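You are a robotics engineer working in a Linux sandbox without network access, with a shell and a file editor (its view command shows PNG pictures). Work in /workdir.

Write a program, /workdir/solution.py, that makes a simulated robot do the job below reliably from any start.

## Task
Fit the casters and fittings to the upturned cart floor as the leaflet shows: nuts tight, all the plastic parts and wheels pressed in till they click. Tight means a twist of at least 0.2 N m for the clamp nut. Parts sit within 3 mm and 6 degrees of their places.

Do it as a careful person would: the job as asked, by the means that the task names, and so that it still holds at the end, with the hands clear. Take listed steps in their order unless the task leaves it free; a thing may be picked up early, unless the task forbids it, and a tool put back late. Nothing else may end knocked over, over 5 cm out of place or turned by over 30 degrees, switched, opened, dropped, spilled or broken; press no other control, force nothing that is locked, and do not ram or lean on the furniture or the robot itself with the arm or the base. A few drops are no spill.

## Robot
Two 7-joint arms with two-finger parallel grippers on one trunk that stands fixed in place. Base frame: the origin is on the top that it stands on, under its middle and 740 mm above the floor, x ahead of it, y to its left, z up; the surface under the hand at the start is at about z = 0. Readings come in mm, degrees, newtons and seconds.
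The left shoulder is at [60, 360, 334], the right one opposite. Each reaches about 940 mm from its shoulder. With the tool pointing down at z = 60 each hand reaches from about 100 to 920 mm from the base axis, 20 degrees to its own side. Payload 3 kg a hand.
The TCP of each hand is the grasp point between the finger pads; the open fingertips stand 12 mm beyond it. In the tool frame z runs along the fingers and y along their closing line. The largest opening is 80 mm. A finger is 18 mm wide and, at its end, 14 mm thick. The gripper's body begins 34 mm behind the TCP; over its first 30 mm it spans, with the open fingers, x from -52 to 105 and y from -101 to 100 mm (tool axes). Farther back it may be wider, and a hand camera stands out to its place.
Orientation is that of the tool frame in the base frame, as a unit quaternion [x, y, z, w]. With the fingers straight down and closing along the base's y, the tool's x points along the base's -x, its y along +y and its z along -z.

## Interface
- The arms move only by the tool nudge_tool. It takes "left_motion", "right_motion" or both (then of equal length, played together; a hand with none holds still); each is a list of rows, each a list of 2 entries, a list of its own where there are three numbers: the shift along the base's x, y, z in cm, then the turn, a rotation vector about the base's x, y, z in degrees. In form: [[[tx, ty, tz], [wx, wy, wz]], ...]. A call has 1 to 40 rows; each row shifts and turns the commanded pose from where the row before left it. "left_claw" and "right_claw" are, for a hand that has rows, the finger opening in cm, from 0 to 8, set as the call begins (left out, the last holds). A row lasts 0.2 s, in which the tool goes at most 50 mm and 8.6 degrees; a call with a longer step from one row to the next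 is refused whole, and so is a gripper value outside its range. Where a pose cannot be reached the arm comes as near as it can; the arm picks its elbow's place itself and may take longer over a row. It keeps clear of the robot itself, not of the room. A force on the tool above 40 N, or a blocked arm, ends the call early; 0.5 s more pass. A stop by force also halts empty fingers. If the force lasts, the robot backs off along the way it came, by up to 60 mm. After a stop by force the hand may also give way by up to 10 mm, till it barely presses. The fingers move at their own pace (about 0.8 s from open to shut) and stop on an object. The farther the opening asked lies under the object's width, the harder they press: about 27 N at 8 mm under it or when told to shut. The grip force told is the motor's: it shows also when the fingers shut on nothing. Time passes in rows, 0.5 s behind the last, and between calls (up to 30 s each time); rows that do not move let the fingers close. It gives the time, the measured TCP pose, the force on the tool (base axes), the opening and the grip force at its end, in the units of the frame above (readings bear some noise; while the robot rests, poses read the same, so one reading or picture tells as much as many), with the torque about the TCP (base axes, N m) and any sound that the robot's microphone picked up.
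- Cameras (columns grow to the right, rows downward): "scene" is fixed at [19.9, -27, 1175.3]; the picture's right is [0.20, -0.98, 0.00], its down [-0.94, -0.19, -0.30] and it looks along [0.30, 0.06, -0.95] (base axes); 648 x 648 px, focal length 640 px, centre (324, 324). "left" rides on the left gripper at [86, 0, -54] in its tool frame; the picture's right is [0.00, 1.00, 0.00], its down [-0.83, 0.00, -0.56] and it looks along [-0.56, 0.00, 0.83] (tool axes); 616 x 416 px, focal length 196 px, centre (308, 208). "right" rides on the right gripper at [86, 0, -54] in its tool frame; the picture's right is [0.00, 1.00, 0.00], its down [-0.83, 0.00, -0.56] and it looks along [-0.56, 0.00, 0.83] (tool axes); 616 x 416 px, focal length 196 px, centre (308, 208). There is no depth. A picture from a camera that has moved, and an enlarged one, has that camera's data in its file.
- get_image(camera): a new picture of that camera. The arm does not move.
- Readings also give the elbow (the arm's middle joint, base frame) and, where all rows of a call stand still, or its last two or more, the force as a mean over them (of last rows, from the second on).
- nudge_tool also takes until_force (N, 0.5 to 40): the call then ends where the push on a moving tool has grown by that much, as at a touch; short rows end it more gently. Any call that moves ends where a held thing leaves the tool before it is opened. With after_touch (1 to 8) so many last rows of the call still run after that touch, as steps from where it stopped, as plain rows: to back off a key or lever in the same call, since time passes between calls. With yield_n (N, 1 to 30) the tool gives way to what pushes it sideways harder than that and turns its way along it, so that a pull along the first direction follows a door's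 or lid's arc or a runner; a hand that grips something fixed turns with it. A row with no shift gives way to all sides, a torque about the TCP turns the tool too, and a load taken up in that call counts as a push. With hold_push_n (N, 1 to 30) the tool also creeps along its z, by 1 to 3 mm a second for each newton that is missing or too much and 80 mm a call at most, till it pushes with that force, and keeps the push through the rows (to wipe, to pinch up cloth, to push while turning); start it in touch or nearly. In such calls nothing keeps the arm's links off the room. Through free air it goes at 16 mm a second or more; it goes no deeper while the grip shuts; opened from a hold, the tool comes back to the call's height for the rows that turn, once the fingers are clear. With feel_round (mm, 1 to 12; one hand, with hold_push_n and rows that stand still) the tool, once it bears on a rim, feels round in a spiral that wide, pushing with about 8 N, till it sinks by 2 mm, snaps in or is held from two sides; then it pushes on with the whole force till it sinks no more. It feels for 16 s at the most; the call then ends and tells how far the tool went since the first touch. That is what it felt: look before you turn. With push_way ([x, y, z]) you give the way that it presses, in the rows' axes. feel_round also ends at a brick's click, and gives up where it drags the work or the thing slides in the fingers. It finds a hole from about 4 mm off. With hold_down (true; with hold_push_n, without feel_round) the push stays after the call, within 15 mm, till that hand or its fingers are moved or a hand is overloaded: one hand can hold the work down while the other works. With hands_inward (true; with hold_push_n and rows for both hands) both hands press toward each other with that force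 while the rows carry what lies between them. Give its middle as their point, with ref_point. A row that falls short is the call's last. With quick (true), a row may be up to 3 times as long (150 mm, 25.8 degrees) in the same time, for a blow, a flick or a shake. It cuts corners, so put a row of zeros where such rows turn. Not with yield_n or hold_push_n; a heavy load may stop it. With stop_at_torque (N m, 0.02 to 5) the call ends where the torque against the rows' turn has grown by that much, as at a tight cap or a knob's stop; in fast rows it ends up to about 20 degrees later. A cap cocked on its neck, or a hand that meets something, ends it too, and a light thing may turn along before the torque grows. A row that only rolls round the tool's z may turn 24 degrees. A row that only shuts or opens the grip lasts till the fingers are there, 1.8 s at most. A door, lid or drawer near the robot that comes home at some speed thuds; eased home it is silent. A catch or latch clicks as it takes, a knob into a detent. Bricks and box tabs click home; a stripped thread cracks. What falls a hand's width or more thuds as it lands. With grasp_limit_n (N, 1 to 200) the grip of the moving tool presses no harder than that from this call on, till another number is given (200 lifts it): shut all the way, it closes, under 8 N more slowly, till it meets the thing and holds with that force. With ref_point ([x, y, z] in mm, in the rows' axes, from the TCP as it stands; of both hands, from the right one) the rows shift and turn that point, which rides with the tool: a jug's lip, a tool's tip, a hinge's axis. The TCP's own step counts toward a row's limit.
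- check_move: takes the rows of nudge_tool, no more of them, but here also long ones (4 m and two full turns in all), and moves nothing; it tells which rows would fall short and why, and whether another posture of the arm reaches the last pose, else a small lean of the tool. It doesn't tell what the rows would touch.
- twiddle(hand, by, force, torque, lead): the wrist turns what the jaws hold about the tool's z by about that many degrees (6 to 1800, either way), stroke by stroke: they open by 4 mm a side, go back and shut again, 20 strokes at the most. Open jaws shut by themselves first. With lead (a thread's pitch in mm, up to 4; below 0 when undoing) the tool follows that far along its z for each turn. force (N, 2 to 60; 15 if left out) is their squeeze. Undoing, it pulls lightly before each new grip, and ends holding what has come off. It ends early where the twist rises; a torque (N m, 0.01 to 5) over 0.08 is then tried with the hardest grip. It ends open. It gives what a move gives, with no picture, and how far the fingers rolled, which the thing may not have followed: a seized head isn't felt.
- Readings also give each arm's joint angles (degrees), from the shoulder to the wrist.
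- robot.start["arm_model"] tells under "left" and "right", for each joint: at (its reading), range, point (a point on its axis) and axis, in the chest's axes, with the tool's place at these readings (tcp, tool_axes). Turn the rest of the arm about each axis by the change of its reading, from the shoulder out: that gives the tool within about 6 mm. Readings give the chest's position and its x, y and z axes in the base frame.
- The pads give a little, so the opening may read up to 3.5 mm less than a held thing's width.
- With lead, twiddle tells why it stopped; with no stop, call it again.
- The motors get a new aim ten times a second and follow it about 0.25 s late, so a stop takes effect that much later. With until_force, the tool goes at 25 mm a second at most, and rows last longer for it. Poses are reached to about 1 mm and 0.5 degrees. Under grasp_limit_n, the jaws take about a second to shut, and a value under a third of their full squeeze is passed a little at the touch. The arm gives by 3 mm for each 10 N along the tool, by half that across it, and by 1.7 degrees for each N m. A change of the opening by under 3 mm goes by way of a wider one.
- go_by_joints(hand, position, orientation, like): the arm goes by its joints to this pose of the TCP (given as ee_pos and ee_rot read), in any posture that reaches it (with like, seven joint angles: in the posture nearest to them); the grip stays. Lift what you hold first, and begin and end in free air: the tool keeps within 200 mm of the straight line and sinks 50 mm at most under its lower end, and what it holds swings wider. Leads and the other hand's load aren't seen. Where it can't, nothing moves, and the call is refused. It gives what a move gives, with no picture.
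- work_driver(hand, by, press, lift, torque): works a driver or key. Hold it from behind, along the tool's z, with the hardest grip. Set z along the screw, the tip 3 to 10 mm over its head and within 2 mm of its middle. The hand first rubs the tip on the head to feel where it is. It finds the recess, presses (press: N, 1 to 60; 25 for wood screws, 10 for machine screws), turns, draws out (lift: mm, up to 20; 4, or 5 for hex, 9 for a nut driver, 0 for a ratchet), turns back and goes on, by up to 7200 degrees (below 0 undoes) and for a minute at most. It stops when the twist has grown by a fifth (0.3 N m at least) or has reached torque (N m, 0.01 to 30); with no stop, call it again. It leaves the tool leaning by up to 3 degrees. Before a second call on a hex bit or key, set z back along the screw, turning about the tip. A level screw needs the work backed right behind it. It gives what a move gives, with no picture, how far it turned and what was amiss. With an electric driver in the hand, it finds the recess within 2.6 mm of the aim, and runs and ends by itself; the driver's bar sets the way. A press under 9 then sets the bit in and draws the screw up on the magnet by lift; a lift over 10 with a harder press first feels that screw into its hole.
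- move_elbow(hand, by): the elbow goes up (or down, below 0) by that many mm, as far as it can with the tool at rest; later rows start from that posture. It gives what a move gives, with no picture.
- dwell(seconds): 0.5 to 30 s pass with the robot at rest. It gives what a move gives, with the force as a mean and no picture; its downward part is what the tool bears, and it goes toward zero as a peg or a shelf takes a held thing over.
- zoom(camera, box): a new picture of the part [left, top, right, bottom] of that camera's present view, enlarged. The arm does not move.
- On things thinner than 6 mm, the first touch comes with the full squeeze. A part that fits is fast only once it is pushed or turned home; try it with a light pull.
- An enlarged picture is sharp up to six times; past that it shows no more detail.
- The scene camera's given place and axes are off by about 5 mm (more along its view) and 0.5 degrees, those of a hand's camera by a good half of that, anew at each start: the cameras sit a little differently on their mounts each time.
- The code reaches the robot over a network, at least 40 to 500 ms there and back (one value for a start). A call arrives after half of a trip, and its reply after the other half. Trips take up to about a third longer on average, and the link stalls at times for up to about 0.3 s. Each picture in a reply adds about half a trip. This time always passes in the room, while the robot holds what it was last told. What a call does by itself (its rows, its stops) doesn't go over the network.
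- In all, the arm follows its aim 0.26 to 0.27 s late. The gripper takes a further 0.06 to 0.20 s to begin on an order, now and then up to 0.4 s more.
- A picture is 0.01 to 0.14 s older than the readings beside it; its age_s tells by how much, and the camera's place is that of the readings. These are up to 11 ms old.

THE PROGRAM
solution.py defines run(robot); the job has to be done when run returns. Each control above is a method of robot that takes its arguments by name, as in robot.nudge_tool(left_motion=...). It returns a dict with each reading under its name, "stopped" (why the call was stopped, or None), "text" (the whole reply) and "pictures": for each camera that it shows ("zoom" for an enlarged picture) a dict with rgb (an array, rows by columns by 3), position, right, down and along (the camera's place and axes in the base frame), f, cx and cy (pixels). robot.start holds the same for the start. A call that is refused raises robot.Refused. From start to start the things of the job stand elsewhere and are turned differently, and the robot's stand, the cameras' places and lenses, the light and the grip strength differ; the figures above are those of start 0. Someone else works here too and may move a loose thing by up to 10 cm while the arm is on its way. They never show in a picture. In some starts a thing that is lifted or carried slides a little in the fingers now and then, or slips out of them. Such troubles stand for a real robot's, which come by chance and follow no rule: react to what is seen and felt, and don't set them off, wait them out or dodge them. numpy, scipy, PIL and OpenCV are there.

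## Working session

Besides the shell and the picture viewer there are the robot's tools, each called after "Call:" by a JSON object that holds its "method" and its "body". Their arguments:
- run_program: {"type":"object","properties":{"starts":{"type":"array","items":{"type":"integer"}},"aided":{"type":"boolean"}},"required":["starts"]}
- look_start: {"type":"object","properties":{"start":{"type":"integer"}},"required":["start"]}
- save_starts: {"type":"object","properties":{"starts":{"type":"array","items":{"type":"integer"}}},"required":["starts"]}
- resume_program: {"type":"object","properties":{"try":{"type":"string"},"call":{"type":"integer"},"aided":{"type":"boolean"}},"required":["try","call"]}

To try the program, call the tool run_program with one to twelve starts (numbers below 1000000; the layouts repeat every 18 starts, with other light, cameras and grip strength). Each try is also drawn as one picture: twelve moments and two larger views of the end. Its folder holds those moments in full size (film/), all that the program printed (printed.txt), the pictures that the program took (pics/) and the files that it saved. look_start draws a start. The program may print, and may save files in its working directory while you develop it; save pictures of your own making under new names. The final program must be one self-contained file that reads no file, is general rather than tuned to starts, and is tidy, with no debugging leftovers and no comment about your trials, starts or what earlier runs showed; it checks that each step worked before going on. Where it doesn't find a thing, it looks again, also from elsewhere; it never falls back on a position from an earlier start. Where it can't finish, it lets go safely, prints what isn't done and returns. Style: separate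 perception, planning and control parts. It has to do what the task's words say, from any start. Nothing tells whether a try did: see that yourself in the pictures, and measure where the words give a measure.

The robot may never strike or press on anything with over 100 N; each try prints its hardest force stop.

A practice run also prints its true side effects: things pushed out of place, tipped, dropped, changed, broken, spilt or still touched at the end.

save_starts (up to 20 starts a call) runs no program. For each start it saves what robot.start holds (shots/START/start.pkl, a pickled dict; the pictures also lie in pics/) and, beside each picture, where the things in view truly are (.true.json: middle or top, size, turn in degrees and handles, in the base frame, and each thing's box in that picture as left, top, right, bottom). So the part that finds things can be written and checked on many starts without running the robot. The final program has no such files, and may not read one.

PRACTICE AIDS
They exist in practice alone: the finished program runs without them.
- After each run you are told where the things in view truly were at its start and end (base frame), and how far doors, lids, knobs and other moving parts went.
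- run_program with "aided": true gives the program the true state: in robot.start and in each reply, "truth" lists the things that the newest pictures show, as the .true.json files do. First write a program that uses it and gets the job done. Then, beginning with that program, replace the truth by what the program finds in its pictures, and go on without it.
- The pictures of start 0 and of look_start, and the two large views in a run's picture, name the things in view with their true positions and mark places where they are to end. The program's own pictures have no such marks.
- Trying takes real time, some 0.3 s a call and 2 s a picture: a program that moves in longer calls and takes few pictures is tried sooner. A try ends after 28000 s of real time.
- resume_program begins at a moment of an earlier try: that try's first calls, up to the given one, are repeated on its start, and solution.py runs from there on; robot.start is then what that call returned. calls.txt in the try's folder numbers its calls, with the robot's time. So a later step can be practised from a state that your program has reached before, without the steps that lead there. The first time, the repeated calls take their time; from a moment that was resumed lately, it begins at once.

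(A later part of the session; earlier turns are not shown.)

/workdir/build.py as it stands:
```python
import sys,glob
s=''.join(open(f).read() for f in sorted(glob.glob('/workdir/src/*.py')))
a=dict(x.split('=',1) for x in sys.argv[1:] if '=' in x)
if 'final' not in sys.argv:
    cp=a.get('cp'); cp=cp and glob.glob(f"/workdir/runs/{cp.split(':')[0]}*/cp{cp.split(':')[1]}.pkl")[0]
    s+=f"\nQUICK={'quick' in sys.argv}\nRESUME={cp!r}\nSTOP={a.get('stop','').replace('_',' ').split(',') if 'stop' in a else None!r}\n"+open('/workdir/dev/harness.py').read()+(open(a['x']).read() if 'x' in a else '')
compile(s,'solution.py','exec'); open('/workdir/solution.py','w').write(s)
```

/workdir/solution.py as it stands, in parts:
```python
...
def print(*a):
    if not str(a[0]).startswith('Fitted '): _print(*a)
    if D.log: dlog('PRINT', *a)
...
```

View /workdir/view/a.png

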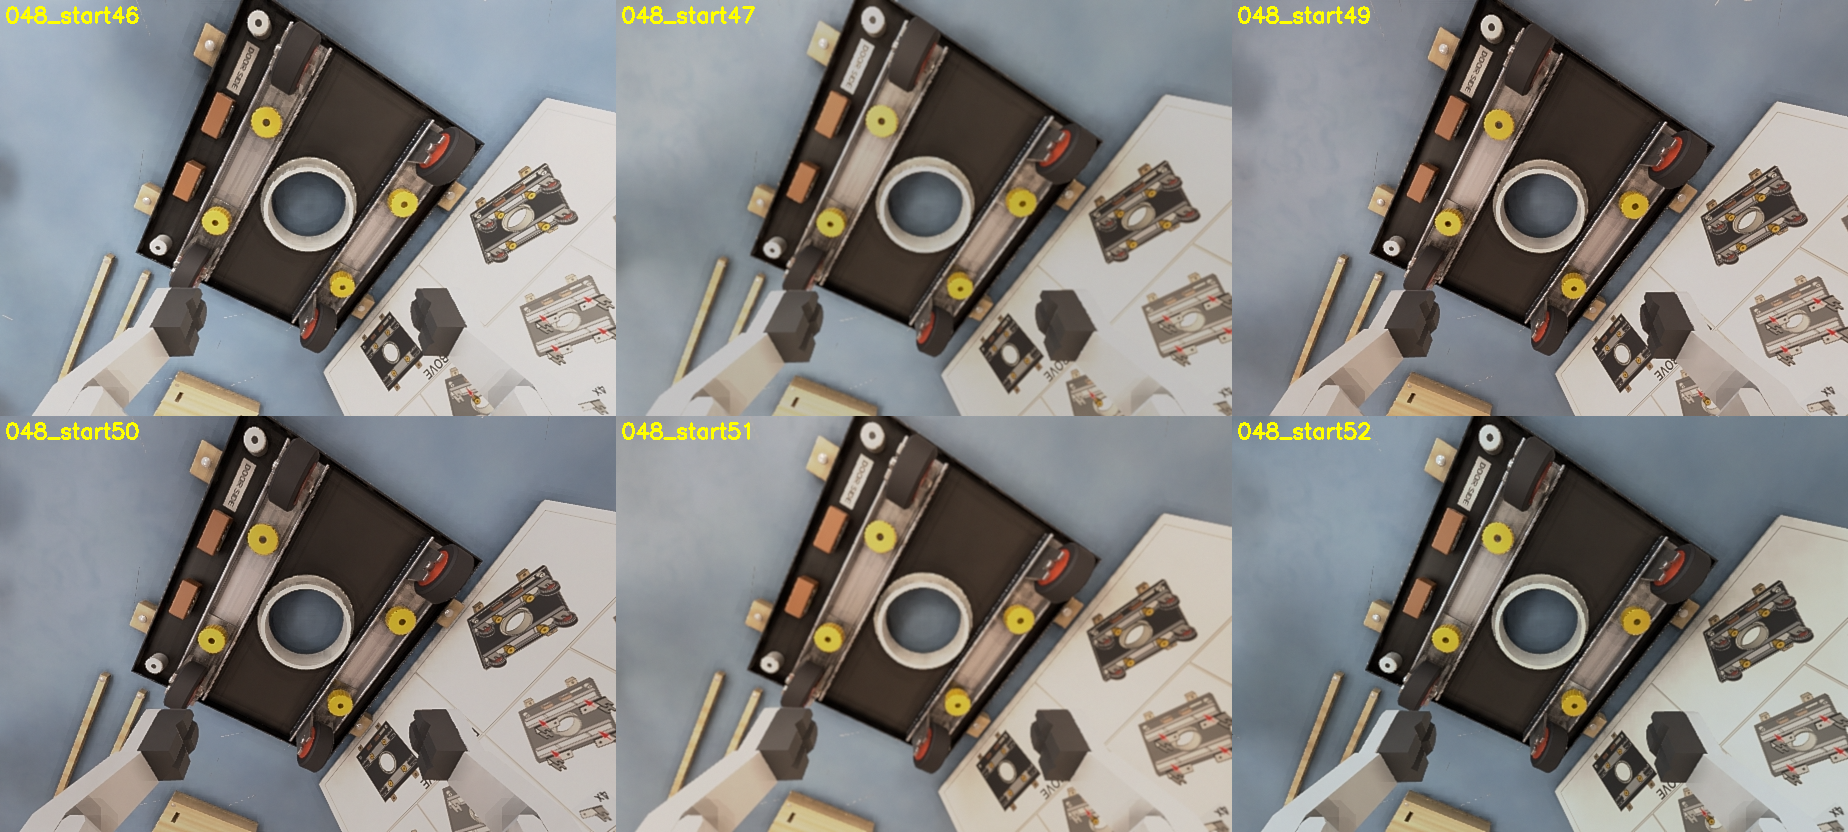

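```bash
cd /workdir && ./S 048_start51 | tail -30; cat src/50_job.py
```

```text
[49 t79] = find_parts rail 2 [[0.70,rail@[355 185. 6]L0],[0.62,rail@[505 272 6]L0]]
[49 t79] = find_parts ring 1 [[0.76,ring@[ 473 -357 14. ]L0],[0.08,ring@[ 462 -443 22. ]L0]]
[49 t79] = find_parts fork 4 [[0.60,fork@[ 163 -139 19]L0],[0.58,fork@[245 381 19]L0],[0.58,fork@[195 253 19]L0],[0.57,fork@[266 152 
[49 t79] = find_parts wheel 4 [[0.67,wheel@[ 171 -243 24]L0],[0.64,wheel@[ 377 -543 24]L0],[0.62,wheel@[ 580 -427. 24]L0],[0.61,wheel@[ 416 -639 24]L0],[0.11,wheel@[ 28
[49 t79] = find_parts nut 4 [[0.83,nut@[ 402 -126 10]L0],[0.72,nut@[ 543 -523 10]L0],[0.70,nut@[ 362 -470. 10]L0],[0.60,nut@[ 216 -320 10]
[49 t79] = find_parts catch 2 [[0.58,catch@[ 434 -266 12]L0],[0.53,catch@[ 277. -480 8]L2]]
[49 t79] = find_parts bush 2 [[0.84,bush@[ 489. -255 11]L0],[0.78,bush@[ 359 -610 11]L0],[0.15,bush@[ 784 -548 9. ]L2]]
[49 t79] > set_aside nut@[ 402 -126 10]L0,<left c23 w26 p3.5,6 o1
[80 t157] = find_parts nut 1 [[0.79,nut@[443 386 10]L0]]
[110 t211] > press ring
[115 t217] ! fit TROUBLE the ring is not home in its seat
[124 t228] = find_parts ring 1 [[0.70,ring@[ 427 -103 31. ]L0],[0.18,ring@[347 -62 31. ]L0]]
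[137 t254] = anyhow ring q0.61 (ring@[ 427 -104 27]L0, ([-0.04, -0.08, 1. ])) was [ 427 -103 31. ] cpu 10
[137 t254] > press ring
[153 t283] = find_parts ring 1 [[0.69,ring@[ 427 -103 31. ]L0],[0.17,ring@[350. -58 31. ]L1]]
[166 t307] = anyhow ring q0.63 (ring@[ 427 -105 27]L0, ([-0.03, -0.09, 1. ])) was [ 427 -103 31. ] cpu 8
[190 t353] > press ring
[223 t396] > set_aside catch@[ 277. -480 8]L2,<right c33 w38 p6.0,6 o0
[262 t473] = find_parts catch 1 [[0.59,catch@[ 657. -587 8]L2]]
[262 t473] > set_aside catch@[ 657. -587 8]L2,<right c37 w38 p6.0,6 o0
[299 t537] = find_parts catch 1 [[0.65,catch@[ 652 -586 12]L0]]
[361 t635] > press bush
[394 t693] > press bush
[434 t765] > press rail
[446 t784] ! fit TROUBLE the rail doesnt show where it was
[457 t808] = find_parts rail 1 [[0.65,rail@[342 251. 6]L0]]
[513 t899] > press fork
[574 t998] > press fork
[579 t1007] > set_aside fork@[245 381 19]L0,<left c60 w31 p6.0,6 o0
[619 t1072] = find_parts fork 1 [[0.59,fork@[320 361 19]L0],[0.23,fork@[105 482 18. ]L2]]

# ======================================================================================================
# The job
# ======================================================================================================

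SWEEP = ((380, 450, -170, 250), (560, 450, -170, 290), (560, 150, -490, 290), (380, 150, -490, 250))   # x, left y, right y, z
CALIBRATION_LOOKS = ((0, 130, 30, 220), (0, 60, 30, 220), (0, -40, 10, 220), (-60, 0, 20, 170))     # x, yaw, pitch, distance
PARKED = {"left": tool_pose((340, 880, 250), 60), "right": tool_pose((340, -880, 250), -60)}
SURE, SEEN = 0.5, 0.36                               # the quality of a fit that needs no second look, and of one that counts
HOVER = 60.0
NUT_PITCH, NUT_GRIP = 1.0, 26.5                      # the latter is the height of the TCP over the nut's seat
NUT_TWIST, LEAST_TWIST = 0.3, 0.21                   # N m: what is aimed at, and what will do where the fingers slip
MOVES_A_SEAT = 24


@dataclass
class Fitting:
    """How a kind of part goes into its seat. Heights count from the seat."""
    depth: float                                     # the height of the first possible touch
    caught: float                                    # the height under which it is surely on its way in
    clicks: bool = False
    let_go: tuple = (0,)                             # the heights at which the fingers may open
    opening: float = 0.0                             # of the fingers as they press on it,
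    yaws: tuple = ROUND                              # and the yaws on the floor at which they can
    slant: np.ndarray = field(default_factory=shift)  # how it is held on the way in, so that its own edges guide it


FITTINGS = {RING: Fitting(8, 5, True, opening=78), CATCH: Fitting(10, 6, True), BUSH: Fitting(10, 6.5, True, (3, 5)),
            RAIL: Fitting(20, 14, let_go=(0, 4, 8, 12), opening=30, yaws=(45, 135, 225, 315)),
            FORK: Fitting(18, 10, opening=16, yaws=(90, 270), slant=shift(y=FORK_HOLE) @ turn(x=5) @ shift(y=-FORK_HOLE)),
            NUT: Fitting(15.5, 11, let_go=(7,)), WHEEL: Fitting(33, 7, True)}


def is_entering(thing, seat):
    """Whether a part is in its seat, or well on its way in."""
    step = step_between(seat, thing.kind.nearest(thing.pose, seat))
    return norm(step[:2]) < 4 and -3 < step[2] < FITTINGS[thing.kind].caught + 1 and norm(step[3:]) < 12


@dataclass
class Load:
    """A part in the fingers."""
    thing: Thing
    plan: Transfer
    in_hand: np.ndarray                              # the part in the tool's frame
    source: np.ndarray                               # the tool's pose where the part came free


class Job:
    def __init__(self, robot):
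        self.link, self.planner = Link(robot), Planner(robot.start)
        self.hands = {name: Hand(self.link, name) for name in HANDS}
        self.things, self.floor = [], None
        self.proofs = {kind: [] for kind in SEATS}   # how each fitted part was found to be home
        self.active, self.load = None, None          # the name of the hand at work, and what it holds
        self.astray = None                           # where the part that was handled last is to be looked for

    @property
    def hand(self):
        return self.hands[self.active]

    def others(self, thing):
        return [other for other in self.things if other is not thing]

    def loose(self, kinds=PARTS):
        return [thing for thing in self.things if thing.kind in kinds and not thing.fitted]

    def missing(self, kind):
        return kind.count - sum(thing.kind is kind for thing in self.things)

    def fitted(self, kind):
        return sum(thing.kind is kind and thing.fitted for thing in self.things)

    # ---------------------------------------------------------------- getting about

    def travel(self, hand, goal, opening=None):
        """Takes a hand, and what it holds, over everything to a pose."""
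        points = np.r_[finger_points(hand.opening), finger_points(hand.opening if opening is None else opening)]
        if self.load:
            points = np.r_[points, apply(self.load.in_hand, self.load.thing.kind.shape.skin)]
        for again in (False, True):
            if again or abs(hand.read("joint angles")[2]) > 90:
                self.unwind(hand, points)
            routes = self.planner.routes(hand.name, self.things, hand.read("joint angles"), hand.pose, goal, points)
            for poses in itertools.islice(routes, 5):
                if hand.reaches([*poses, goal]):
                    if poses[0, 2, 3] > hand.pose[2, 3] + 2:
                        hand.move(poses[0])
                    hand.move(*thinned(poses), opening=opening)
                    if poses[-1, 2, 3] > goal[2, 3] + 2:
                        hand.move(goal)
                    return
        self.planner.shunned.append((hand.name, goal))
        raise Trouble(f"the {hand.name} hand finds no way")

    def unwind(self, hand, points):
        """Brings the arm back into the posture that the planner reckons with."""
        hand.play(hand.rows_to(self.planner.way_to_unwind(hand.name, self.things, hand.pose, points)))
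        pose = hand.pose
        posture = self.planner.arms[hand.name].solve(pose[None])[0][0]
        with contextlib.suppress(Trouble):
            self.link.call("go_by_joints", hand=hand.name, position=pose[:3, 3].tolist(),
                           orientation=Rotation.from_matrix(pose[:3, :3]).as_quat().tolist(), like=posture.tolist())

    def use(self, name):
        """The hand of that name, with the other one out of its way."""
        if name != self.active:
            other = HANDS[name == "left"]
            self.travel(self.hands[other], PARKED[other], opening=80)
            self.active = name
        return self.hands[name]

    def reach_for(self, point, yaws, opening, height):
        """Takes an empty hand, pointing down, to a height over a point; gives the tool's pose at the point."""
        poses = np.array([tool_pose(point, yaw) for yaw in yaws])
        turns = norm(rotation_of(poses @ inv(self.hand.pose)), axis=1)
        name, pose = self.planner.stance(self.things, poses, 0.03 * turns, opening, 2, self.active)
        hand = self.use(name)
        self.travel(hand, shift(z=height + 25) @ pose, opening)
        hand.move(shift(z=height) @ pose, speed=5, until_force=4)
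        hand.settle(shift(z=height) @ pose)
        return pose

    # ---------------------------------------------------------------- looking

    def sweep(self, offset=(0, 0, 0)):
        """Pictures of the whole table."""
        hands, views = list(self.hands.values()), []
        stops = [[tool_pose(np.add((x, y, z), offset), 0, 30) for y in ys] for x, *ys, z in SWEEP]
        if self.floor is None:
            move_both(hands, [shift(min(0, 470 - hand.pose[0, 3]), 0, max(0, 290 - hand.pose[2, 3])) @ hand.pose
                              for hand in hands])
        else:
            self.travel(self.use("right"), stops[0][1], opening=80)
            self.travel(hands[0], stops[0][0], opening=80)
        self.active = None
        for poses in stops:
            move_both(hands, poses)
            views += [hand.picture() for hand in hands]
        return views

    def look_at(self, point, distance, radius, yaw=None, pitch=30, names=HANDS):
        """A picture of a point from about a distance, yaw and pitch."""
        options = list(itertools.product(range(0, 360, 20), (-15, 0, 15, 30, 45, 60), (1, 1.25, 1.6)))
        poses = np.array([tool_pose(point, a, b) @ shift(*-distance * far * CAMERA_IN_TOOL[:3, 2] - CAMERA_IN_TOOL[:3, 3])
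                          for a, b, far in options])
        costs = np.array([0.2 * abs(b - pitch) + 15 * far + (0.2 * abs((a - yaw + 180) % 360 - 180) if yaw is not None else 0)
                          for a, b, far in options])
        costs[poses[:, 2, 3] < 75] = np.inf
        name, pose = self.planner.stance(self.things, poses, costs, 80, 15, self.active, names)
        hand = self.use(name)
        self.travel(hand, pose, opening=80)
        hand.play([STILL] * 2)
        return hand.close_up(point, radius)

    def on_bare_table(self, thing):
        """Whether a part has nothing under it or close beside it."""
        room = self.planner.room(self.others(thing))
        return thing.bottom < 2 and room.heights(apply(thing.pose, thing.kind.shape.skin), 4).max() < 1

    def refit(self, views, thing, radius=9):
        """Whether the views show a loose part about where it is believed to be; if so, its pose is brought up to date."""
        kind = thing.kind
        rests = kind.rests if self.on_bare_table(thing) else [kind.grounded(thing.pose, thing.bottom)]
        search = Search(views, kind, self.others(thing))
        quality, pose = search.near(thing.middle, radius, rests, [thing.pose])
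        if quality <= SEEN:
            pose = search.by_edges(thing.pose)
        if pose is not None:
            thing.pose = kind.nearest(pose, thing.pose)
        return pose is not None

    def examine(self, thing):
        """Like refit, with new pictures. Among other things a part may lie in any way, so it is looked at from three sides."""
        kind, radius = thing.kind, thing.kind.shape.radius + 45
        distance, yaw = max(170, 1.3 * radius), self.hand.yaw if self.active else 0
        if self.on_bare_table(thing):
            return self.refit([self.look_at(thing.middle, distance, radius)], thing, 14)
        views = [self.look_at(thing.middle, distance, radius, side, 5) for side in (yaw, yaw + 115, yaw + 230)]
        seats = [self.floor @ seat for seat in SEATS[kind][self.fitted(kind):][:1]]
        quality, pose = Search(views, kind, self.others(thing)).anyhow(thing.middle, [thing.pose, *seats])
        if quality > SEEN:
            thing.pose = pose
        return quality > SEEN

    def get_bearings(self):
        """Finds the floor and what stands round it, and calibrates both cameras on the floor."""
        views = []
        for offset in ((0, 0, 0), (-40, 60, 40), (-40, -60, 40)):
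            views += self.sweep(offset)
            self.planner.set_table(table_region(views))
            self.things = find_station(views, self.planner.region)
            if not self.missing(FLOOR):
                break
        else:
            raise Trouble("the cart floor is not to be seen")
        floor, close = next(thing.pose for thing in self.things if thing.kind is FLOOR), []
        for swing in (0, 40):
            for name, side in (("right", 1), ("left", -1)):
                for x, yaw, pitch, distance in CALIBRATION_LOOKS:
                    point = apply(floor, (x, 0, FLOOR_TOP))
                    close.append(self.look_at(point, distance, 0.65 * distance, side * (yaw - swing), pitch, [name]))
            quality, self.floor = calibrate(close, floor)
            if quality > 0.64:
                break
        self.things = [Thing(thing.kind, self.floor if thing.kind in FLOOR_PIECES else thing.pose) for thing in self.things]
        for thing in self.things:
            if thing.kind in (BLOCK, STRIPS, LEAFLET, CARTON):
                search = Search(views, thing.kind, self.others(thing))
                thing.pose = search.refine(search.best_views(thing.middle), thing.pose, None, 5)
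        return views

    def take_stock(self, views, places=(), untouched=False):
        """Finds the missing parts in the views; while some are still missing, it looks at the places in turn.

        Parts that nobody has touched yet can be trusted to rest on level ground.
        """
        doubted = []
        for place in [None, *places]:
            if not any(self.missing(kind) for kind in PARTS):
                break
            with contextlib.suppress(Trouble):
                if place is not None:
                    views = views[-11:] + [self.look_at(place, 230, 230)]
                for kind in PARTS:
                    for quality, thing in find_parts(views, self.things, kind, self.missing(kind), self.planner.region):
                        tried = any(other.kind is kind and norm(other.middle - thing.middle) < 12 for other in doubted)
                        if tried or not self.missing(kind):
                            continue
                        doubted.append(Thing(kind, thing.pose))
                        if quality > SURE and (untouched or self.on_bare_table(thing)) or self.examine(thing):
                            self.things.append(thing)

    def survey(self, views, untouched=False):
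        """Finds the missing parts, wherever they are on the table."""
        ys = PLAN[self.planner.region][:, 1]
        places = [np.r_[x, y, 0] for x in (130, 660, 400) for y in np.linspace(ys.min() + 110, ys.max() - 110, 4)]
        self.take_stock(views, places, untouched)

    def forget_moved(self, views):
        """Forgets the loose parts that the views show to be gone."""
< truncated lines 272-313 >
... has worked
        if not hand.reaches([shift(z=HOVER) @ tool, tool, *way_out]):
            return False
        above = shift(z=np.clip(apply(thing.pose, thing.kind.shape.corners)[:, 2].max() + 22 - tool[2, 3], 12, HOVER)) @ tool
        hand.move(shift(z=HOVER) @ tool, opening=plan.width + 2 * play)
        for pose in (above, tool):
            stopped = hand.play(hand.rows_to([pose], 5), until_force=4)
            if hand.height_over(pose) > (2.5 if stopped else 6):
                raise Trouble(f"the fingers didn't get down to the {thing.kind.name}")
            hand.settle(pose)
        hand.grip(0)
        if not hand.holds(None if plan.anyhow else plan.width):
            hand.grip(plan.width + 2 * play)
            raise Trouble(f"the fingers didn't get hold of the {thing.kind.name}")
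        self.things.remove(thing)
        self.load = Load(thing, plan, inv(plan.grip), [tool, *way_out][-1])
        if way_out:
            hand.move(*way_out, speed=5, until_force=20)
        self.lift()
        self.planner.shunned.pop()
        return True

    def lift(self):
        """Lifts the held part. One that is wedged comes out under a light pull that is kept up."""
        hand, start = self.hand, self.hand.pose
        if hand.play(hand.rows_to([shift(z=z) @ start for z in (1, 2, 3, 4, 30)]), until_force=9):
            heights = []
            while hand.holds() and hand.height_over(start) < 25:
                hand.play([STILL] * 40, hold_push_n=10, push_way=[0, 0, 1])
                heights.append(hand.height_over(start))
                if len(heights) > 3 and heights[-1] < heights[-4] + 0.7:
                    raise Trouble(f"the {self.load.thing.kind.name} is stuck")
        self.check_hold()

    def check_hold(self):
        if not self.hand.holds(None if self.load.plan.anyhow else self.load.plan.width):
            raise Trouble(f"the {self.load.thing.kind.name} is not in the fingers")

    def bring(self, height):
        """Brings the held part to a height over its target, however it now sits in the fingers; gives the tool's pose there."""
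        hand, load = self.hand, self.load
        kind, target = load.thing.kind, load.plan.target
        self.travel(hand, shift(z=height + 10) @ target @ inv(load.in_hand))
        hand.play([STILL])
        self.check_hold()
        view = hand.close_up(apply(hand.pose @ load.in_hand, kind.shape.middle), kind.shape.radius * 1.1 + 8)
        quality, in_hand = find_in_hand(view, kind, load.in_hand)
        if quality < SURE:
            raise Trouble(f"it is unclear how the {kind.name} sits in the fingers")
        load.in_hand = kind.nearest(in_hand, load.in_hand)
        tool = target @ inv(load.in_hand)
        if not self.planner.fits(self.things, tool, load.plan.width):
            raise Trouble(f"the {kind.name} has slid too far in the fingers")
        hand.settle(shift(z=height) @ tool, load.in_hand[:3, 3], 0.5)
        return tool

    def let_go(self, play):
        self.astray, self.load = apply(self.hand.pose @ self.load.in_hand, self.load.thing.kind.shape.middle), None
        self.hand.grip(self.hand.opening + 2 * play)
        self.hand.move(shift(z=45) @ self.hand.pose, speed=15, until_force=12)

    def set_aside(self, thing, plan):
        if not self.pick(thing, plan):
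            return
        if plan.anyhow:
            self.unload([plan.target @ plan.grip])
        else:
            self.hand.lower(shift(z=-1) @ self.bring(6), 2, speed=1)
            self.let_go(plan.release_play)
        self.planner.visited.append(Thing(thing.kind, plan.target))
        self.look_anew(self.astray)

    def insert(self, seat):
        """Feels the held part into its seat, as far as the fingers can go with it; tells whether it is home."""
        hand, load, kind = self.hand, self.load, self.load.thing.kind
        fitting, raised = FITTINGS[kind], load.plan.target[2, 3] - seat[2, 3]
        load.plan.target = load.plan.target @ fitting.slant

        def height():
            return raised + hand.height_over(tool)

        def caught():
            return self.link.clicked or height() < fitting.caught

        for _ in range(4):
            tool = self.bring(fitting.depth - raised + 3)
            hand.lower(shift(z=0 if raised else -2) @ tool, 6 if fitting.clicks else 3, speed=2)
            if not caught() and height() > fitting.depth - 3:
                hand.push_down(4, 1.6, yield_n=1)
            if not caught() and kind is FORK and height() < fitting.depth - 2:
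                hand.rub(seat[:3, 0], 2.5)
            elif not caught():
                hand.push_down(5, 0.4, feel_round=3)
            if caught() and kind is FORK:
                tool = shift(z=-height()) @ hand.pose @ load.in_hand @ inv(fitting.slant) @ inv(load.in_hand)
                hand.lower(shift(z=-1) @ tool, 5, speed=1)
            if caught() and fitting.clicks and not raised and not self.link.clicked:
                hand.lower(shift(z=-10) @ hand.pose, 22, speed=1)
            self.check_hold()
            if caught():
                return abs(height()) < 2.5 and self.link.clicked == fitting.clicks
            hand.move(shift(z=fitting.depth - raised + 13) @ tool, speed=15, until_force=12)
        raise Trouble(f"the {kind.name} doesn't go into its seat")

    def press(self, kind, seat):
        """Feels with the fingertips for a part in its seat, and presses it home."""
        fitting, corners = FITTINGS[kind], apply(seat, kind.shape.corners)
        top = corners[:, 2].max()
        pose = self.reach_for(np.r_[corners[corners[:, 2] > top - 1, :2].mean(axis=0), top + FINGER_TIP],
                              np.add(fitting.yaws, heading(self.floor[:, 0])), fitting.opening, fitting.depth + 3)
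        hand, home = self.hand, fitting.caught if kind is NUT else 2
        hand.lower(shift(z=-5) @ pose, 3, speed=2)
        for force in (12, 22, 30) if fitting.clicks else (10,):
            height = hand.height_over(pose)
            if -3 < height < fitting.caught + 1 and (height > home or fitting.clicks and not self.link.clicked):
                hand.lower(shift(z=-12) @ pose, force, speed=1)
        height = hand.height_over(pose)
        hand.move(shift(z=45) @ pose, speed=15)
        if not -3 < height < home:
            raise Trouble(f"the {kind.name} is not home in its seat")

    def tighten(self, seat):
        """Screws down the nut that sits on a stud, and measures the twist that it takes."""
        point, twist = seat[:3, 3] + NUT_GRIP * UP, 0.0
        self.reach_for(point, range(0, 360, 15), 39, 0)
        hand = self.hand
        for number in range(8):
            stopped = self.link.call("twiddle", hand=hand.name, by=720, force=25, lead=NUT_PITCH, torque=NUT_TWIST)["stopped"]
            if stopped or number > 2:
                hand.settle(tool_pose(point, hand.yaw))
                twist = max(twist, hand.twist(NUT_TWIST))
                hand.grip(39)
            if twist >= np.interp(number, (3, 6), (NUT_TWIST, LEAST_TWIST)):
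                break
            hand.settle(tool_pose(point, hand.yaw))
        hand.move(shift(z=45) @ hand.pose, speed=15, until_force=12)
        if twist < LEAST_TWIST:
            raise Trouble("the clamp nut doesn't get tight")
        return twist

    def secure(self, kind, seat, home):
        """Finishes the fitting of a part that was let go in its seat."""
        if not home:
            self.press(kind, seat)
        proof = f"tight at {self.tighten(seat):.2f} N m" if kind is NUT else "clicked" if self.link.clicked else "felt home"
        if FITTINGS[kind].clicks and not self.link.clicked:
            if not self.examine(thing := Thing(kind, seat)) or kind.gap(thing.pose, seat) > 3:
                raise Trouble(f"the {kind.name} didn't click, and doesn't show in its seat")
            proof = "felt and seen home, but no click heard"
        self.things.append(Thing(kind, seat, fitted=True))
        self.proofs[kind].append(proof)

    def fit(self, thing, plan, seat):
        self.link.heard = ""
        if self.pick(thing, plan):
            self.planner.unlucky.append((plan.hand, plan.target @ plan.grip))    # counts only if the seat stays empty
            home = self.insert(seat)
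            self.let_go(plan.release_play)
            self.secure(thing.kind, seat, home or thing.kind is NUT)

    # ---------------------------------------------------------------- putting things right

    def unload(self, places=()):
        """Leaves what the hand may still hold in a free place on the table. What doesn't come away stays where it is."""
        hand, load, play = self.hand, self.load, 4
        if hand.holds() and not hand.play(hand.rows_to([shift(z=25) @ hand.pose], 5), until_force=12):
            thing = Thing(load.thing.kind, hand.pose @ load.in_hand)
            for tool in [*places, *self.planner.put_down(hand.name, thing, self.things, hand.pose, load.plan.width), load.source]:
                with contextlib.suppress(Trouble):
                    if hand.holds():
                        self.travel(hand, shift(z=30) @ tool)
                        play = 4 if tool is load.source else 10
                    break
            if hand.holds():
                hand.lower(shift(z=-hand.pose[2, 3]) @ hand.pose, 2, speed=2)
        self.let_go(play)

    def free_hands(self):
        if self.load:
            self.unload()
        for hand in self.hands.values():
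            if hand.pose[2, 3] < 110:
                hand.play(hand.rows_to([shift(z=110 - hand.pose[2, 3]) @ hand.pose], 15), until_force=15)

    def recover(self, kind, seat):
        """Frees the hands, and finds out anew how things lie. A part that has got into its seat is finished there."""
        self.free_hands()
        place, self.astray = self.astray, None
        at_seat = place is not None and self.missing(kind) and norm((place - apply(seat, kind.shape.middle))[:2]) < 30
        if place is not None:
            self.look_anew(place)
        if at_seat and self.missing(kind) and self.examine(thing := Thing(kind, seat)):
            self.things.append(thing)
        seated = [thing for thing in self.loose([kind]) if is_entering(thing, seat)]
        if at_seat and (seated or self.missing(kind)):
            self.things, self.link.heard = [thing for thing in self.things if thing not in seated], ""
            with contextlib.suppress(Trouble):
                return self.secure(kind, seat, False)
            self.free_hands()
            self.look_anew(place)
        if any(self.missing(each) for each in PARTS):
            views = self.sweep()
            self.forget_moved(views)
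            self.survey(views)

    # ---------------------------------------------------------------- the steps

    def in_the_way(self):
        """The loose parts that lie askew, on the floor or in its hole."""
        return [thing for thing in self.loose() if thing.askew or norm((thing.middle - self.floor[:3, 3])[:2]) < HOLE_RADIUS
                or thing.middle[2] > FLOOR_TOP + 3 and over_plate(self.floor, thing.middle)]

    def advance(self, kind, seat):
        """Makes the next move toward a part of the kind in the seat."""
        planner, heights = self.planner, FITTINGS[kind].let_go
        goal = Goal(np.array([shift(z=height) @ seat @ like for like in kind.likes for height in heights]),
                    np.tile(0.8 * np.subtract(heights, heights[0]), len(kind.likes)), 56, True)
        first, self.astray = self.in_the_way(), None
        for thing in first:
            usable = thing.kind is kind and not thing.askew and planner.transfer(thing, self.others(thing), goal, limit=42)
            plan = not usable and planner.move_aside(thing, self.others(thing), favoured=self.active)
            if plan:
                return self.set_aside(thing, plan)
        direct = {thing: planner.transfer(thing, self.others(thing), goal, self.active) for thing in self.loose([kind])}
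        for thing in sorted(direct, key=lambda thing: (thing not in first, direct[thing].cost if direct[thing] else np.inf)):
            plan, final = planner.next_move(thing, self.others(thing), goal, self.active)
            if plan:
                return self.fit(thing, plan, seat) if final else self.set_aside(thing, plan)
        for thing in direct:
            for other in [*planner.blockers(thing, self.others(thing), goal), thing]:
                if plan := planner.move_aside(other, self.others(other), thing.middle, self.active):
                    return self.set_aside(other, plan)
            self.astray = thing.middle
        raise Trouble(f"no {kind.name} can be taken")

    def fill(self, kind, seat):
        """Works on a seat until a part is fitted in it."""
        before, troubled = self.fitted(kind), False
        self.planner.visited, self.planner.unlucky = [], []
        for _ in range(MOVES_A_SEAT):
            try:
                (self.recover if troubled else self.advance)(kind, seat)
                troubled = False
            except (Trouble, ValueError) as trouble:
                print(f"Trying again: {trouble}.")
                troubled = True
            if self.fitted(kind) > before:
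                return
        raise Trouble(f"{kind.name} {before + 1} can't be fitted")

    def work(self):
        if self.floor is None:
            self.survey(self.get_bearings(), untouched=True)
        for kind, seats in SEATS.items():
            for seat in seats[self.fitted(kind):]:
                self.fill(kind, self.floor @ seat)
            print(f"Fitted {kind.count} x {kind.name}: {', '.join(self.proofs[kind])}.")
        with contextlib.suppress(Trouble):
            self.look_over()

    def look_over(self):
        """Takes a last look at the work. A part that doesn't show in its seat no longer counts as fitted."""
        views = [self.look_at(apply(self.floor, (0, 0, RIM_TOP)), 280, 215, yaw, 20) for yaw in (60, -60)]
        for thing in self.things:
            if thing.fitted and thing.kind is not FORK:          # the forks are hidden under the nuts and the wheels
                search = Search(views, thing.kind, self.others(thing))
                thing.fitted = search.likeness(thing.pose, search.screens(thing.middle))[0] > 0.2

    def finish(self):
        """Takes the hands clear of the work, and tells what is left to do."""
        with contextlib.suppress(Trouble):
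            self.free_hands()
            if self.active:
                self.travel(self.hand, PARKED[self.active], opening=80)
        left = [f"{kind.count - self.fitted(kind)} x {kind.name}" for kind in SEATS if self.fitted(kind) < kind.count]
        print(f"Not fitted: {', '.join(left)}." if left else "All parts are fitted.")


def run(robot):
    job = Job(robot)
    try:
        job.work()
    except Trouble as trouble:
        print(f"Giving up: {trouble}.")
    finally:
        job.finish()
```

```bash
cd /workdir && export OMP_NUM_THREADS=1 OPENBLAS_NUM_THREADS=1 && cp -r src src_bak_1330 && python build.py final && python -c "import solution; print('ok')" && rm -rf __pycache__ && wc solution.py && cp solution.py final_1330.py && awk 'length>130' solution.py | wc -l && grep -n "open(\|pickle\|imwrite\|truth\|DEBUG\|log(" solution.py | head; python -m pyflakes solution.py 2>&1 | head
```

```text
ok
  2226  14182 121439 solution.py
0
480:    red, green, blue = cv2.split(np.log(cv2.GaussianBlur(rgb, (0, 0), 0.7).astype(np.float32) + 4))
python3.13: No module named pyflakes
```

Call:
{"method": "run_program", "body": {"starts": [53,54,55,56,57,58]}}

```text
start 53: the program ran to its end; ended at 2149 s after 904 calls; force stops 0; side effects: none; picture: runs/049_start53/film.png
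truly, at the start (base frame, mm): axle rail middle [418.0, 177.0, 7.0], turned 99.0 degrees; axle rail middle [508.0, 290.0, 7.0], turned -89.0 degrees; caster fork middle [235.0, -131.0, 20.0], turned 112.0 degrees; caster fork middle [296.0, 92.0, 20.0], turned -9.0 degrees; caster fork middle [184.0, 258.0, 20.0], turned -99.0 degrees; caster fork middle [344.0, 365.0, 20.0], turned 114.0 degrees; canister ring middle [477.0, -330.0, 14.0], turned -99.0 degrees; door catch middle [493.0, -596.0, 13.0], turned -102.0 degrees; door catch middle [463.0, -400.0, 8.0], turned 157.0 degrees; pivot bush middle [616.0, -433.0, 12.0], turned 116.0 degrees; pivot bush middle [334.0, -470.0, 9.0], turned -57.0 degrees; clamp nut middle [246.0, -253.0, 11.0], turned 16.0 degrees; clamp nut middle [181.0, -198.0, 11.0], turned -63.0 degrees; clamp nut middle [370.0, -347.0, 11.0], turned -35.0 degrees; clamp nut middle [567.0, -399.0, 11.0], turned -96.0 degrees; small wheel middle [432.0, -133.0, 25.0], turned 109.0 degrees
truly, at the end (base frame, mm): axle rail middle [352.0, -104.0, 24.0], turned 90.0 degrees; axle rail middle [502.0, -105.0, 24.0], turned -90.0 degrees; caster fork middle [352.0, -18.0, 39.0], turned 0.0 degrees; caster fork middle [502.0, -18.0, 39.0], turned 0.0 degrees; caster fork middle [353.0, -190.0, 39.0], turned 180.0 degrees; caster fork middle [502.0, -190.0, 39.0], turned 180.0 degrees; canister ring middle [427.0, -104.0, 23.0], turned -113.0 degrees; door catch middle [309.0, -68.0, 20.0], turned -90.0 degrees; door catch middle [309.0, -140.0, 20.0], turned -90.0 degrees; pivot bush middle [309.0, 16.0, 19.0], turned -16.0 degrees; pivot bush middle [309.0, -224.0, 19.0], turned 90.0 degrees; clamp nut middle [352.0, -49.0, 33.0], turned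 -97.0 degrees; clamp nut middle [352.0, -159.0, 33.0], turned -116.0 degrees; clamp nut middle [502.0, -159.0, 33.0], turned -100.0 degrees; clamp nut middle [502.0, -49.0, 33.0], turned 114.0 degrees; small wheel middle [502.0, 6.0, 51.0], turned -180.0 degrees
Fitted 1 x ring: clicked.
Fitted 2 x door catch: clicked, clicked.
Fitted 2 x pivot bush: clicked, clicked.
Fitted 2 x axle rail: felt home, felt home.
Fitted 4 x caster fork: felt home, felt home, felt home, felt home.
Fitted 4 x clamp nut: tight at 0.32 N m, tight at 0.37 N m, tight at 0.39 N m, tight at 0.40 N m.
Fitted 4 x wheel: clicked, clicked, clicked, clicked.
All parts are fitted.

start 54: the program ran to its end; ended at 2292 s after 969 calls; force stops 2, the hardest at 40 N; side effects: none; picture: runs/049_start54/film.png
truly, at the start (base frame, mm): axle rail middle [386.0, 425.0, 7.0], turned -96.0 degrees; axle rail middle [462.0, 415.0, 7.0], turned -90.0 degrees; caster fork middle [579.0, 365.0, 20.0], turned -117.0 degrees; caster fork middle [290.0, 630.0, 20.0], turned -175.0 degrees; caster fork middle [265.0, 374.0, 20.0], turned 16.0 degrees; caster fork middle [250.0, 519.0, 20.0], turned -102.0 degrees; canister ring middle [455.0, -104.0, 14.0], turned -89.0 degrees; door catch middle [209.0, -161.0, 13.0], turned -153.0 degrees; door catch middle [646.0, -309.0, 13.0], turned 1.0 degrees; pivot bush middle [209.0, 26.0, 12.0], turned 132.0 degrees; pivot bush middle [185.0, -229.0, 12.0], turned 146.0 degrees; clamp nut middle [541.0, -73.0, 11.0], turned -65.0 degrees; clamp nut middle [396.0, -337.0, 11.0], turned 36.0 degrees; clamp nut middle [541.0, -183.0, 11.0], turned 154.0 degrees; clamp nut middle [431.0, -449.0, 11.0], turned -114.0 degrees; small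 wheel middle [173.0, 98.0, 25.0], turned 17.0 degrees
truly, at the end (base frame, mm): axle rail middle [352.0, 96.0, 24.0], turned 90.0 degrees; axle rail middle [502.0, 96.0, 24.0], turned 90.0 degrees; caster fork middle [352.0, 11.0, 39.0], turned -180.0 degrees; caster fork middle [502.0, 181.0, 39.0], turned 0.0 degrees; caster fork middle [352.0, 182.0, 39.0], turned 0.0 degrees; caster fork middle [503.0, 11.0, 39.0], turned 180.0 degrees; canister ring middle [427.0, 96.0, 23.0], turned -102.0 degrees; door catch middle [309.0, 60.0, 20.0], turned 90.0 degrees; door catch middle [309.0, 132.0, 20.0], turned -90.0 degrees; pivot bush middle [309.0, -24.0, 19.0], turned -45.0 degrees; pivot bush middle [309.0, 216.0, 19.0], turned 72.0 degrees; clamp nut middle [352.0, 151.0, 33.0], turned -26.0 degrees; clamp nut middle [352.0, 41.0, 33.0], turned -2.0 degrees; clamp nut middle [502.0, 151.0, 33.0], turned -48.0 degrees; clamp nut middle [502.0, 41.0, 33.0], turned 153.0 degrees; small wheel middle [352.0, 206.0, 51.0], turned 0.0 degrees
Fitted 1 x ring: clicked.
Fitted 2 x door catch: clicked, clicked.
Trying again: the right hand didn't get there: stopped in row 7 (right hand): the held thing left the tool.
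Fitted 2 x pivot bush: clicked, clicked.
Fitted 2 x axle rail: felt home, felt home.
Fitted 4 x caster fork: felt home, felt home, felt home, felt home.
Trying again: the fingers didn't get down to the clamp nut.
Trying again: the fingers didn't get down to the clamp nut.
Trying again: the fingers didn't get down to the clamp nut.
Trying again: the fingers didn't get down to the clamp nut.
Fitted 4 x clamp nut: tight at 0.31 N m, tight at 0.32 N m, tight at 0.34 N m, tight at 0.33 N m.
Fitted 4 x wheel: clicked, clicked, clicked, clicked.
All parts are fitted.

start 55: the program ran to its end; ended at 5751 s after 2566 calls; force stops 0; side effects: none; picture: runs/049_start55/film.png
truly, at the start (base frame, mm): axle rail middle [421.0, 393.0, 7.0], turned -79.0 degrees; axle rail middle [522.0, 443.0, 7.0], turned 95.0 degrees; caster fork middle [203.0, 244.0, 20.0], turned 3.0 degrees; caster fork middle [206.0, 99.0, 20.0], turned 73.0 degrees; caster fork middle [291.0, 435.0, 20.0], turned 175.0 degrees; caster fork middle [262.0, 574.0, 20.0], turned 21.0 degrees; canister ring middle [493.0, -142.0, 14.0], turned -93.0 degrees; door catch middle [657.0, -186.0, 13.0], turned 144.0 degrees; door catch middle [572.0, -348.0, 13.0], turned 162.0 degrees; pivot bush middle [503.0, -365.0, 12.0], turned 35.0 degrees; pivot bush middle [168.0, -347.0, 12.0], turned -2.0 degrees; clamp nut middle [210.0, -197.0, 11.0], turned 47.0 degrees; clamp nut middle [288.0, -101.0, 11.0], turned 165.0 degrees; clamp nut middle [479.0, -435.0, 11.0], turned 98.0 degrees; clamp nut middle [126.0, 22.0, 11.0], turned -119.0 degrees; small wheel middle [274.0, -395.0, 25.0], turned -145.0 degrees
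truly, at the end (base frame, mm): axle rail middle [421.0, 393.0, 7.0], turned -79.0 degrees; axle rail middle [522.0, 443.0, 7.0], turned 95.0 degrees; caster fork middle [203.0, 244.0, 20.0], turned 3.0 degrees; caster fork middle [206.0, 99.0, 20.0], turned 73.0 degrees; caster fork middle [291.0, 435.0, 20.0], turned 175.0 degrees; caster fork middle [262.0, 574.0, 20.0], turned 21.0 degrees; canister ring middle [427.0, 96.0, 23.0], turned -108.0 degrees; door catch middle [309.0, 132.0, 20.0], turned -90.0 degrees; door catch middle [309.0, 60.0, 20.0], turned -90.0 degrees; pivot bush middle [309.0, 216.0, 19.0], turned -106.0 degrees; pivot bush middle [370.0, -726.0, 9.0], turned -128.0 degrees; clamp nut middle [210.0, -197.0, 11.0], turned 47.0 degrees; clamp nut middle [288.0, -101.0, 11.0], turned 165.0 degrees; clamp nut middle [479.0, -435.0, 11.0], turned 98.0 degrees; clamp nut middle [126.0, 22.0, 11.0], turned -119.0 degrees; small wheel middle [274.0, -395.0, 25.0], turned -145.0 degrees
Fitted 1 x ring: clicked.
Trying again: the right hand didn't get there: stopped in row 8 (right hand): the held thing left the tool.
Fitted 2 x door catch: clicked, clicked.
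Trying again: the left hand didn't get there: stopped in row 24 (left hand): the held thing left the tool.
Trying again: no pivot bush can be taken.
Trying again: no pivot bush can be taken.
Trying again: no pivot bush can be taken.
Trying again: no pivot bush can be taken.
Trying again: no pivot bush can be taken.
Trying again: no pivot bush can be taken.
Trying again: no pivot bush can be taken.
Trying again: no pivot bush can be taken.
Trying again: no pivot bush can be taken.
Trying again: no pivot bush can be taken.
Giving up: pivot bush 2 can't be fitted.
Not fitted: 1 x pivot bush, 2 x axle rail, 4 x caster fork, 4 x clamp nut, 4 x wheel.

start 56: the program ran to its end; ended at 1959 s after 780 calls; force stops 0; side effects: none; picture: runs/049_start56/film.png
truly, at the start (base frame, mm): axle rail middle [391.0, 520.0, 7.0], turned -90.0 degrees; axle rail middle [547.0, 497.0, 7.0], turned -109.0 degrees; caster fork middle [195.0, 193.0, 20.0], turned -102.0 degrees; caster fork middle [311.0, 266.0, 20.0], turned -75.0 degrees; caster fork middle [435.0, 293.0, 20.0], turned -44.0 degrees; caster fork middle [240.0, 428.0, 20.0], turned 106.0 degrees; canister ring middle [483.0, -98.0, 14.0], turned -91.0 degrees; door catch middle [370.0, -125.0, 13.0], turned -8.0 degrees; door catch middle [279.0, -424.0, 13.0], turned 81.0 degrees; pivot bush middle [453.0, -183.0, 12.0], turned 11.0 degrees; pivot bush middle [338.0, -404.0, 12.0], turned -143.0 degrees; clamp nut middle [158.0, -5.0, 11.0], turned 60.0 degrees; clamp nut middle [221.0, 131.0, 11.0], turned -58.0 degrees; clamp nut middle [359.0, -294.0, 11.0], turned 88.0 degrees; clamp nut middle [567.0, -212.0, 11.0], turned -2.0 degrees; small wheel middle [141.0, -150.0, 25.0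], turned 10.0 degrees
truly, at the end (base frame, mm): axle rail middle [502.0, 97.0, 24.0], turned -90.0 degrees; axle rail middle [352.0, 96.0, 24.0], turned 90.0 degrees; caster fork middle [502.0, 9.0, 39.0], turned 180.0 degrees; caster fork middle [351.0, 181.0, 39.0], turned 0.0 degrees; caster fork middle [503.0, 183.0, 39.0], turned 0.0 degrees; caster fork middle [352.0, 11.0, 39.0], turned -180.0 degrees; canister ring middle [427.0, 96.0, 23.0], turned -31.0 degrees; door catch middle [309.0, 132.0, 20.0], turned 90.0 degrees; door catch middle [309.0, 60.0, 20.0], turned 90.0 degrees; pivot bush middle [309.0, -24.0, 19.0], turned 14.0 degrees; pivot bush middle [309.0, 216.0, 19.0], turned -98.0 degrees; clamp nut middle [352.0, 151.0, 33.0], turned 27.0 degrees; clamp nut middle [352.0, 41.0, 33.0], turned 11.0 degrees; clamp nut middle [502.0, 41.0, 33.0], turned 5.0 degrees; clamp nut middle [502.0, 151.0, 33.0], turned 21.0 degrees; small wheel middle [351.0, 205.0, 51.0], turned 0.0 degrees
Fitted 1 x ring: clicked.
Fitted 2 x door catch: clicked, clicked.
Trying again: the fingers didn't get hold of the pivot bush.
Fitted 2 x pivot bush: clicked, clicked.
Fitted 2 x axle rail: felt home, felt home.
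Fitted 4 x caster fork: felt home, felt home, felt home, felt home.
Fitted 4 x clamp nut: tight at 0.32 N m, tight at 0.39 N m, tight at 0.30 N m, tight at 0.34 N m.
Fitted 4 x wheel: clicked, clicked, clicked, clicked.
All parts are fitted.

start 57: the program ran to its end; ended at 2542 s after 1020 calls; force stops 0; side effects: none; picture: runs/049_start57/film.png
truly, at the start (base frame, mm): axle rail middle [400.0, 418.0, 7.0], turned -91.0 degrees; axle rail middle [272.0, 623.0, 7.0], turned -168.0 degrees; caster fork middle [182.0, 366.0, 20.0], turned 168.0 degrees; caster fork middle [231.0, 241.0, 20.0], turned -65.0 degrees; caster fork middle [256.0, 367.0, 20.0], turned -20.0 degrees; caster fork middle [521.0, 453.0, 20.0], turned 57.0 degrees; canister ring middle [433.0, -113.0, 14.0], turned -68.0 degrees; door catch middle [571.0, -198.0, 13.0], turned 2.0 degrees; door catch middle [656.0, -196.0, 13.0], turned -114.0 degrees; pivot bush middle [510.0, -254.0, 20.0], turned 78.0 degrees; pivot bush middle [189.0, -209.0, 9.0], turned 58.0 degrees; clamp nut middle [72.0, -63.0, 11.0], turned -176.0 degrees; clamp nut middle [219.0, 22.0, 11.0], turned 180.0 degrees; clamp nut middle [197.0, -150.0, 11.0], turned -11.0 degrees; clamp nut middle [313.0, -355.0, 11.0], turned 109.0 degrees; small wheel middle [241.0, 107.0, 25.0], turned -39.0 degrees
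truly, at the end (base frame, mm): axle rail middle [502.0, 96.0, 24.0], turned -90.0 degrees; axle rail middle [352.0, 97.0, 24.0], turned 90.0 degrees; caster fork middle [353.0, 10.0, 39.0], turned 180.0 degrees; caster fork middle [502.0, 11.0, 39.0], turned -180.0 degrees; caster fork middle [352.0, 181.0, 39.0], turned 0.0 degrees; caster fork middle [503.0, 183.0, 39.0], turned 0.0 degrees; canister ring middle [427.0, 96.0, 23.0], turned -78.0 degrees; door catch middle [309.0, 132.0, 20.0], turned 90.0 degrees; door catch middle [309.0, 60.0, 20.0], turned -90.0 degrees; pivot bush middle [309.0, 216.0, 19.0], turned 33.0 degrees; pivot bush middle [309.0, -24.0, 19.0], turned -119.0 degrees; clamp nut middle [352.0, 41.0, 33.0], turned 175.0 degrees; clamp nut middle [502.0, 151.0, 33.0], turned -162.0 degrees; clamp nut middle [502.0, 41.0, 33.0], turned 7.0 degrees; clamp nut middle [352.0, 151.0, 33.0], turned 27.0 degrees; small wheel middle [352.0, 205.0, 51.0], turned -180.0 degrees
Fitted 1 x ring: clicked.
Fitted 2 x door catch: clicked, clicked.
Fitted 2 x pivot bush: clicked, clicked.
Fitted 2 x axle rail: felt home, felt home.
Fitted 4 x caster fork: felt home, felt home, felt home, felt home.
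Fitted 4 x clamp nut: tight at 0.36 N m, tight at 0.35 N m, tight at 0.43 N m, tight at 0.34 N m.
Trying again: the right hand didn't get there: stopped in row 12 (right hand): the held thing left the tool.
Fitted 4 x wheel: clicked, clicked, clicked, clicked.
All parts are fitted.

start 58: the program ran to its end; ended at 2012 s after 771 calls; force stops 0; side effects: none; picture: runs/049_start58/film.png
truly, at the start (base frame, mm): axle rail middle [387.0, 274.0, 7.0], turned 89.0 degrees; axle rail middle [479.0, 232.0, 7.0], turned -99.0 degrees; caster fork middle [195.0, -116.0, 20.0], turned 179.0 degrees; caster fork middle [218.0, 43.0, 20.0], turned 134.0 degrees; caster fork middle [269.0, 357.0, 20.0], turned -132.0 degrees; canister ring middle [419.0, -304.0, 14.0], turned -167.0 degrees; door catch middle [116.0, -533.0, 13.0], turned 67.0 degrees; door catch middle [351.0, -394.0, 13.0], turned -169.0 degrees; pivot bush middle [189.0, -367.0, 12.0], turned 5.0 degrees; pivot bush middle [514.0, -286.0, 12.0], turned 3.0 degrees; clamp nut middle [437.0, -125.0, 11.0], turned -156.0 degrees; clamp nut middle [375.0, -612.0, 11.0], turned 6.0 degrees; clamp nut middle [202.0, -272.0, 11.0], turned -24.0 degrees; clamp nut middle [146.0, -260.0, 11.0], turned 96.0 degrees; small wheel middle [222.0, -204.0, 25.0], turned -61.0 degrees; small wheel middle [336.0, -474.0, 25.0], turned 142.0 degrees
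truly, at the end (base frame, mm): axle rail middle [352.0, -104.0, 24.0], turned -90.0 degrees; axle rail middle [502.0, -104.0, 24.0], turned -90.0 degrees; caster fork middle [501.0, -190.0, 39.0], turned 180.0 degrees; caster fork middle [502.0, -18.0, 39.0], turned 0.0 degrees; caster fork middle [352.0, -18.0, 39.0], turned 0.0 degrees; caster fork middle [352.0, -189.0, 39.0], turned -180.0 degrees; canister ring middle [427.0, -104.0, 23.0], turned 150.0 degrees; door catch middle [309.0, -140.0, 20.0], turned 90.0 degrees; door catch middle [309.0, -68.0, 20.0], turned 90.0 degrees; pivot bush middle [309.0, -224.0, 19.0], turned -27.0 degrees; pivot bush middle [309.0, 16.0, 19.0], turned 79.0 degrees; clamp nut middle [502.0, -49.0, 33.0], turned 108.0 degrees; clamp nut middle [502.0, -159.0, 33.0], turned -86.0 degrees; clamp nut middle [352.0, -49.0, 33.0], turned -143.0 degrees; clamp nut middle [352.0, -159.0, 33.0], turned 46.0 degrees; small wheel middle [352.0, 6.0, 51.0], turned 180.0 degrees
Fitted 1 x ring: clicked.
Fitted 2 x door catch: clicked, clicked.
Fitted 2 x pivot bush: clicked, clicked.
Fitted 2 x axle rail: felt home, felt home.
Fitted 4 x caster fork: felt home, felt home, felt home, felt home.
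Fitted 4 x clamp nut: tight at 0.35 N m, tight at 0.30 N m, tight at 0.33 N m, tight at 0.36 N m.
Fitted 4 x wheel: clicked, clicked, clicked, clicked.
All parts are fitted.
```

```bash
cd /workdir && ls runs/049_start55 && ls runs/049_start55/pics | wc -l && ls -la --time-style=full-iso runs/049_start5*/printed.txt runs/049_start5*/film.png && head -5 runs/049_start55/calls.txt | cut -c1-300; uptime
```

```text
calls.txt
film
film.png
pics
printed.txt
solution.py
972
-rw-r--r-- 1 agent agent 1051797 1970-01-01 00:00:00.000000000 +0000 runs/049_start53/film.png
-rw-r--r-- 1 agent agent     394 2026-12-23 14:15:44.298375598 +0000 runs/049_start53/printed.txt
-rw-r--r-- 1 agent agent 1134234 1970-01-01 00:00:00.000000000 +0000 runs/049_start54/film.png
-rw-r--r-- 1 agent agent     742 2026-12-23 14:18:11.350368994 +0000 runs/049_start54/printed.txt
-rw-r--r-- 1 agent agent 1046873 1970-01-01 00:00:00.000000000 +0000 runs/049_start55/film.png
-rw-r--r-- 1 agent agent     829 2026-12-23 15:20:54.606887089 +0000 runs/049_start55/printed.txt
-rw-r--r-- 1 agent agent 1089229 1970-01-01 00:00:00.000000000 +0000 runs/049_start56/film.png
-rw-r--r-- 1 agent agent     455 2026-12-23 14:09:53.722391342 +0000 runs/049_start56/printed.txt
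-rw-r--r-- 1 agent agent 1050222 1970-01-01 00:00:00.000000000 +0000 runs/049_start57/film.png
-rw-r--r-- 1 agent agent     503 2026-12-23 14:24:43.126351400 +0000 runs/049_start57/printed.txt
-rw-r--r-- 1 agent agent 1151543 1970-01-01 00:00:00.000000000 +0000 runs/049_start58/film.png
-rw-r--r-- 1 agent agent     394 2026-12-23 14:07:54.422396700 +0000 runs/049_start58/printed.txt
1 1.6 s nudge_tool
2 3.5 s nudge_tool
3 3.6 s get_image
4 3.9 s get_image
5 6.1 s nudge_tool
 15:24:59 up 21:53,  0 users,  load average: 0.15, 0.15, 0.19
```

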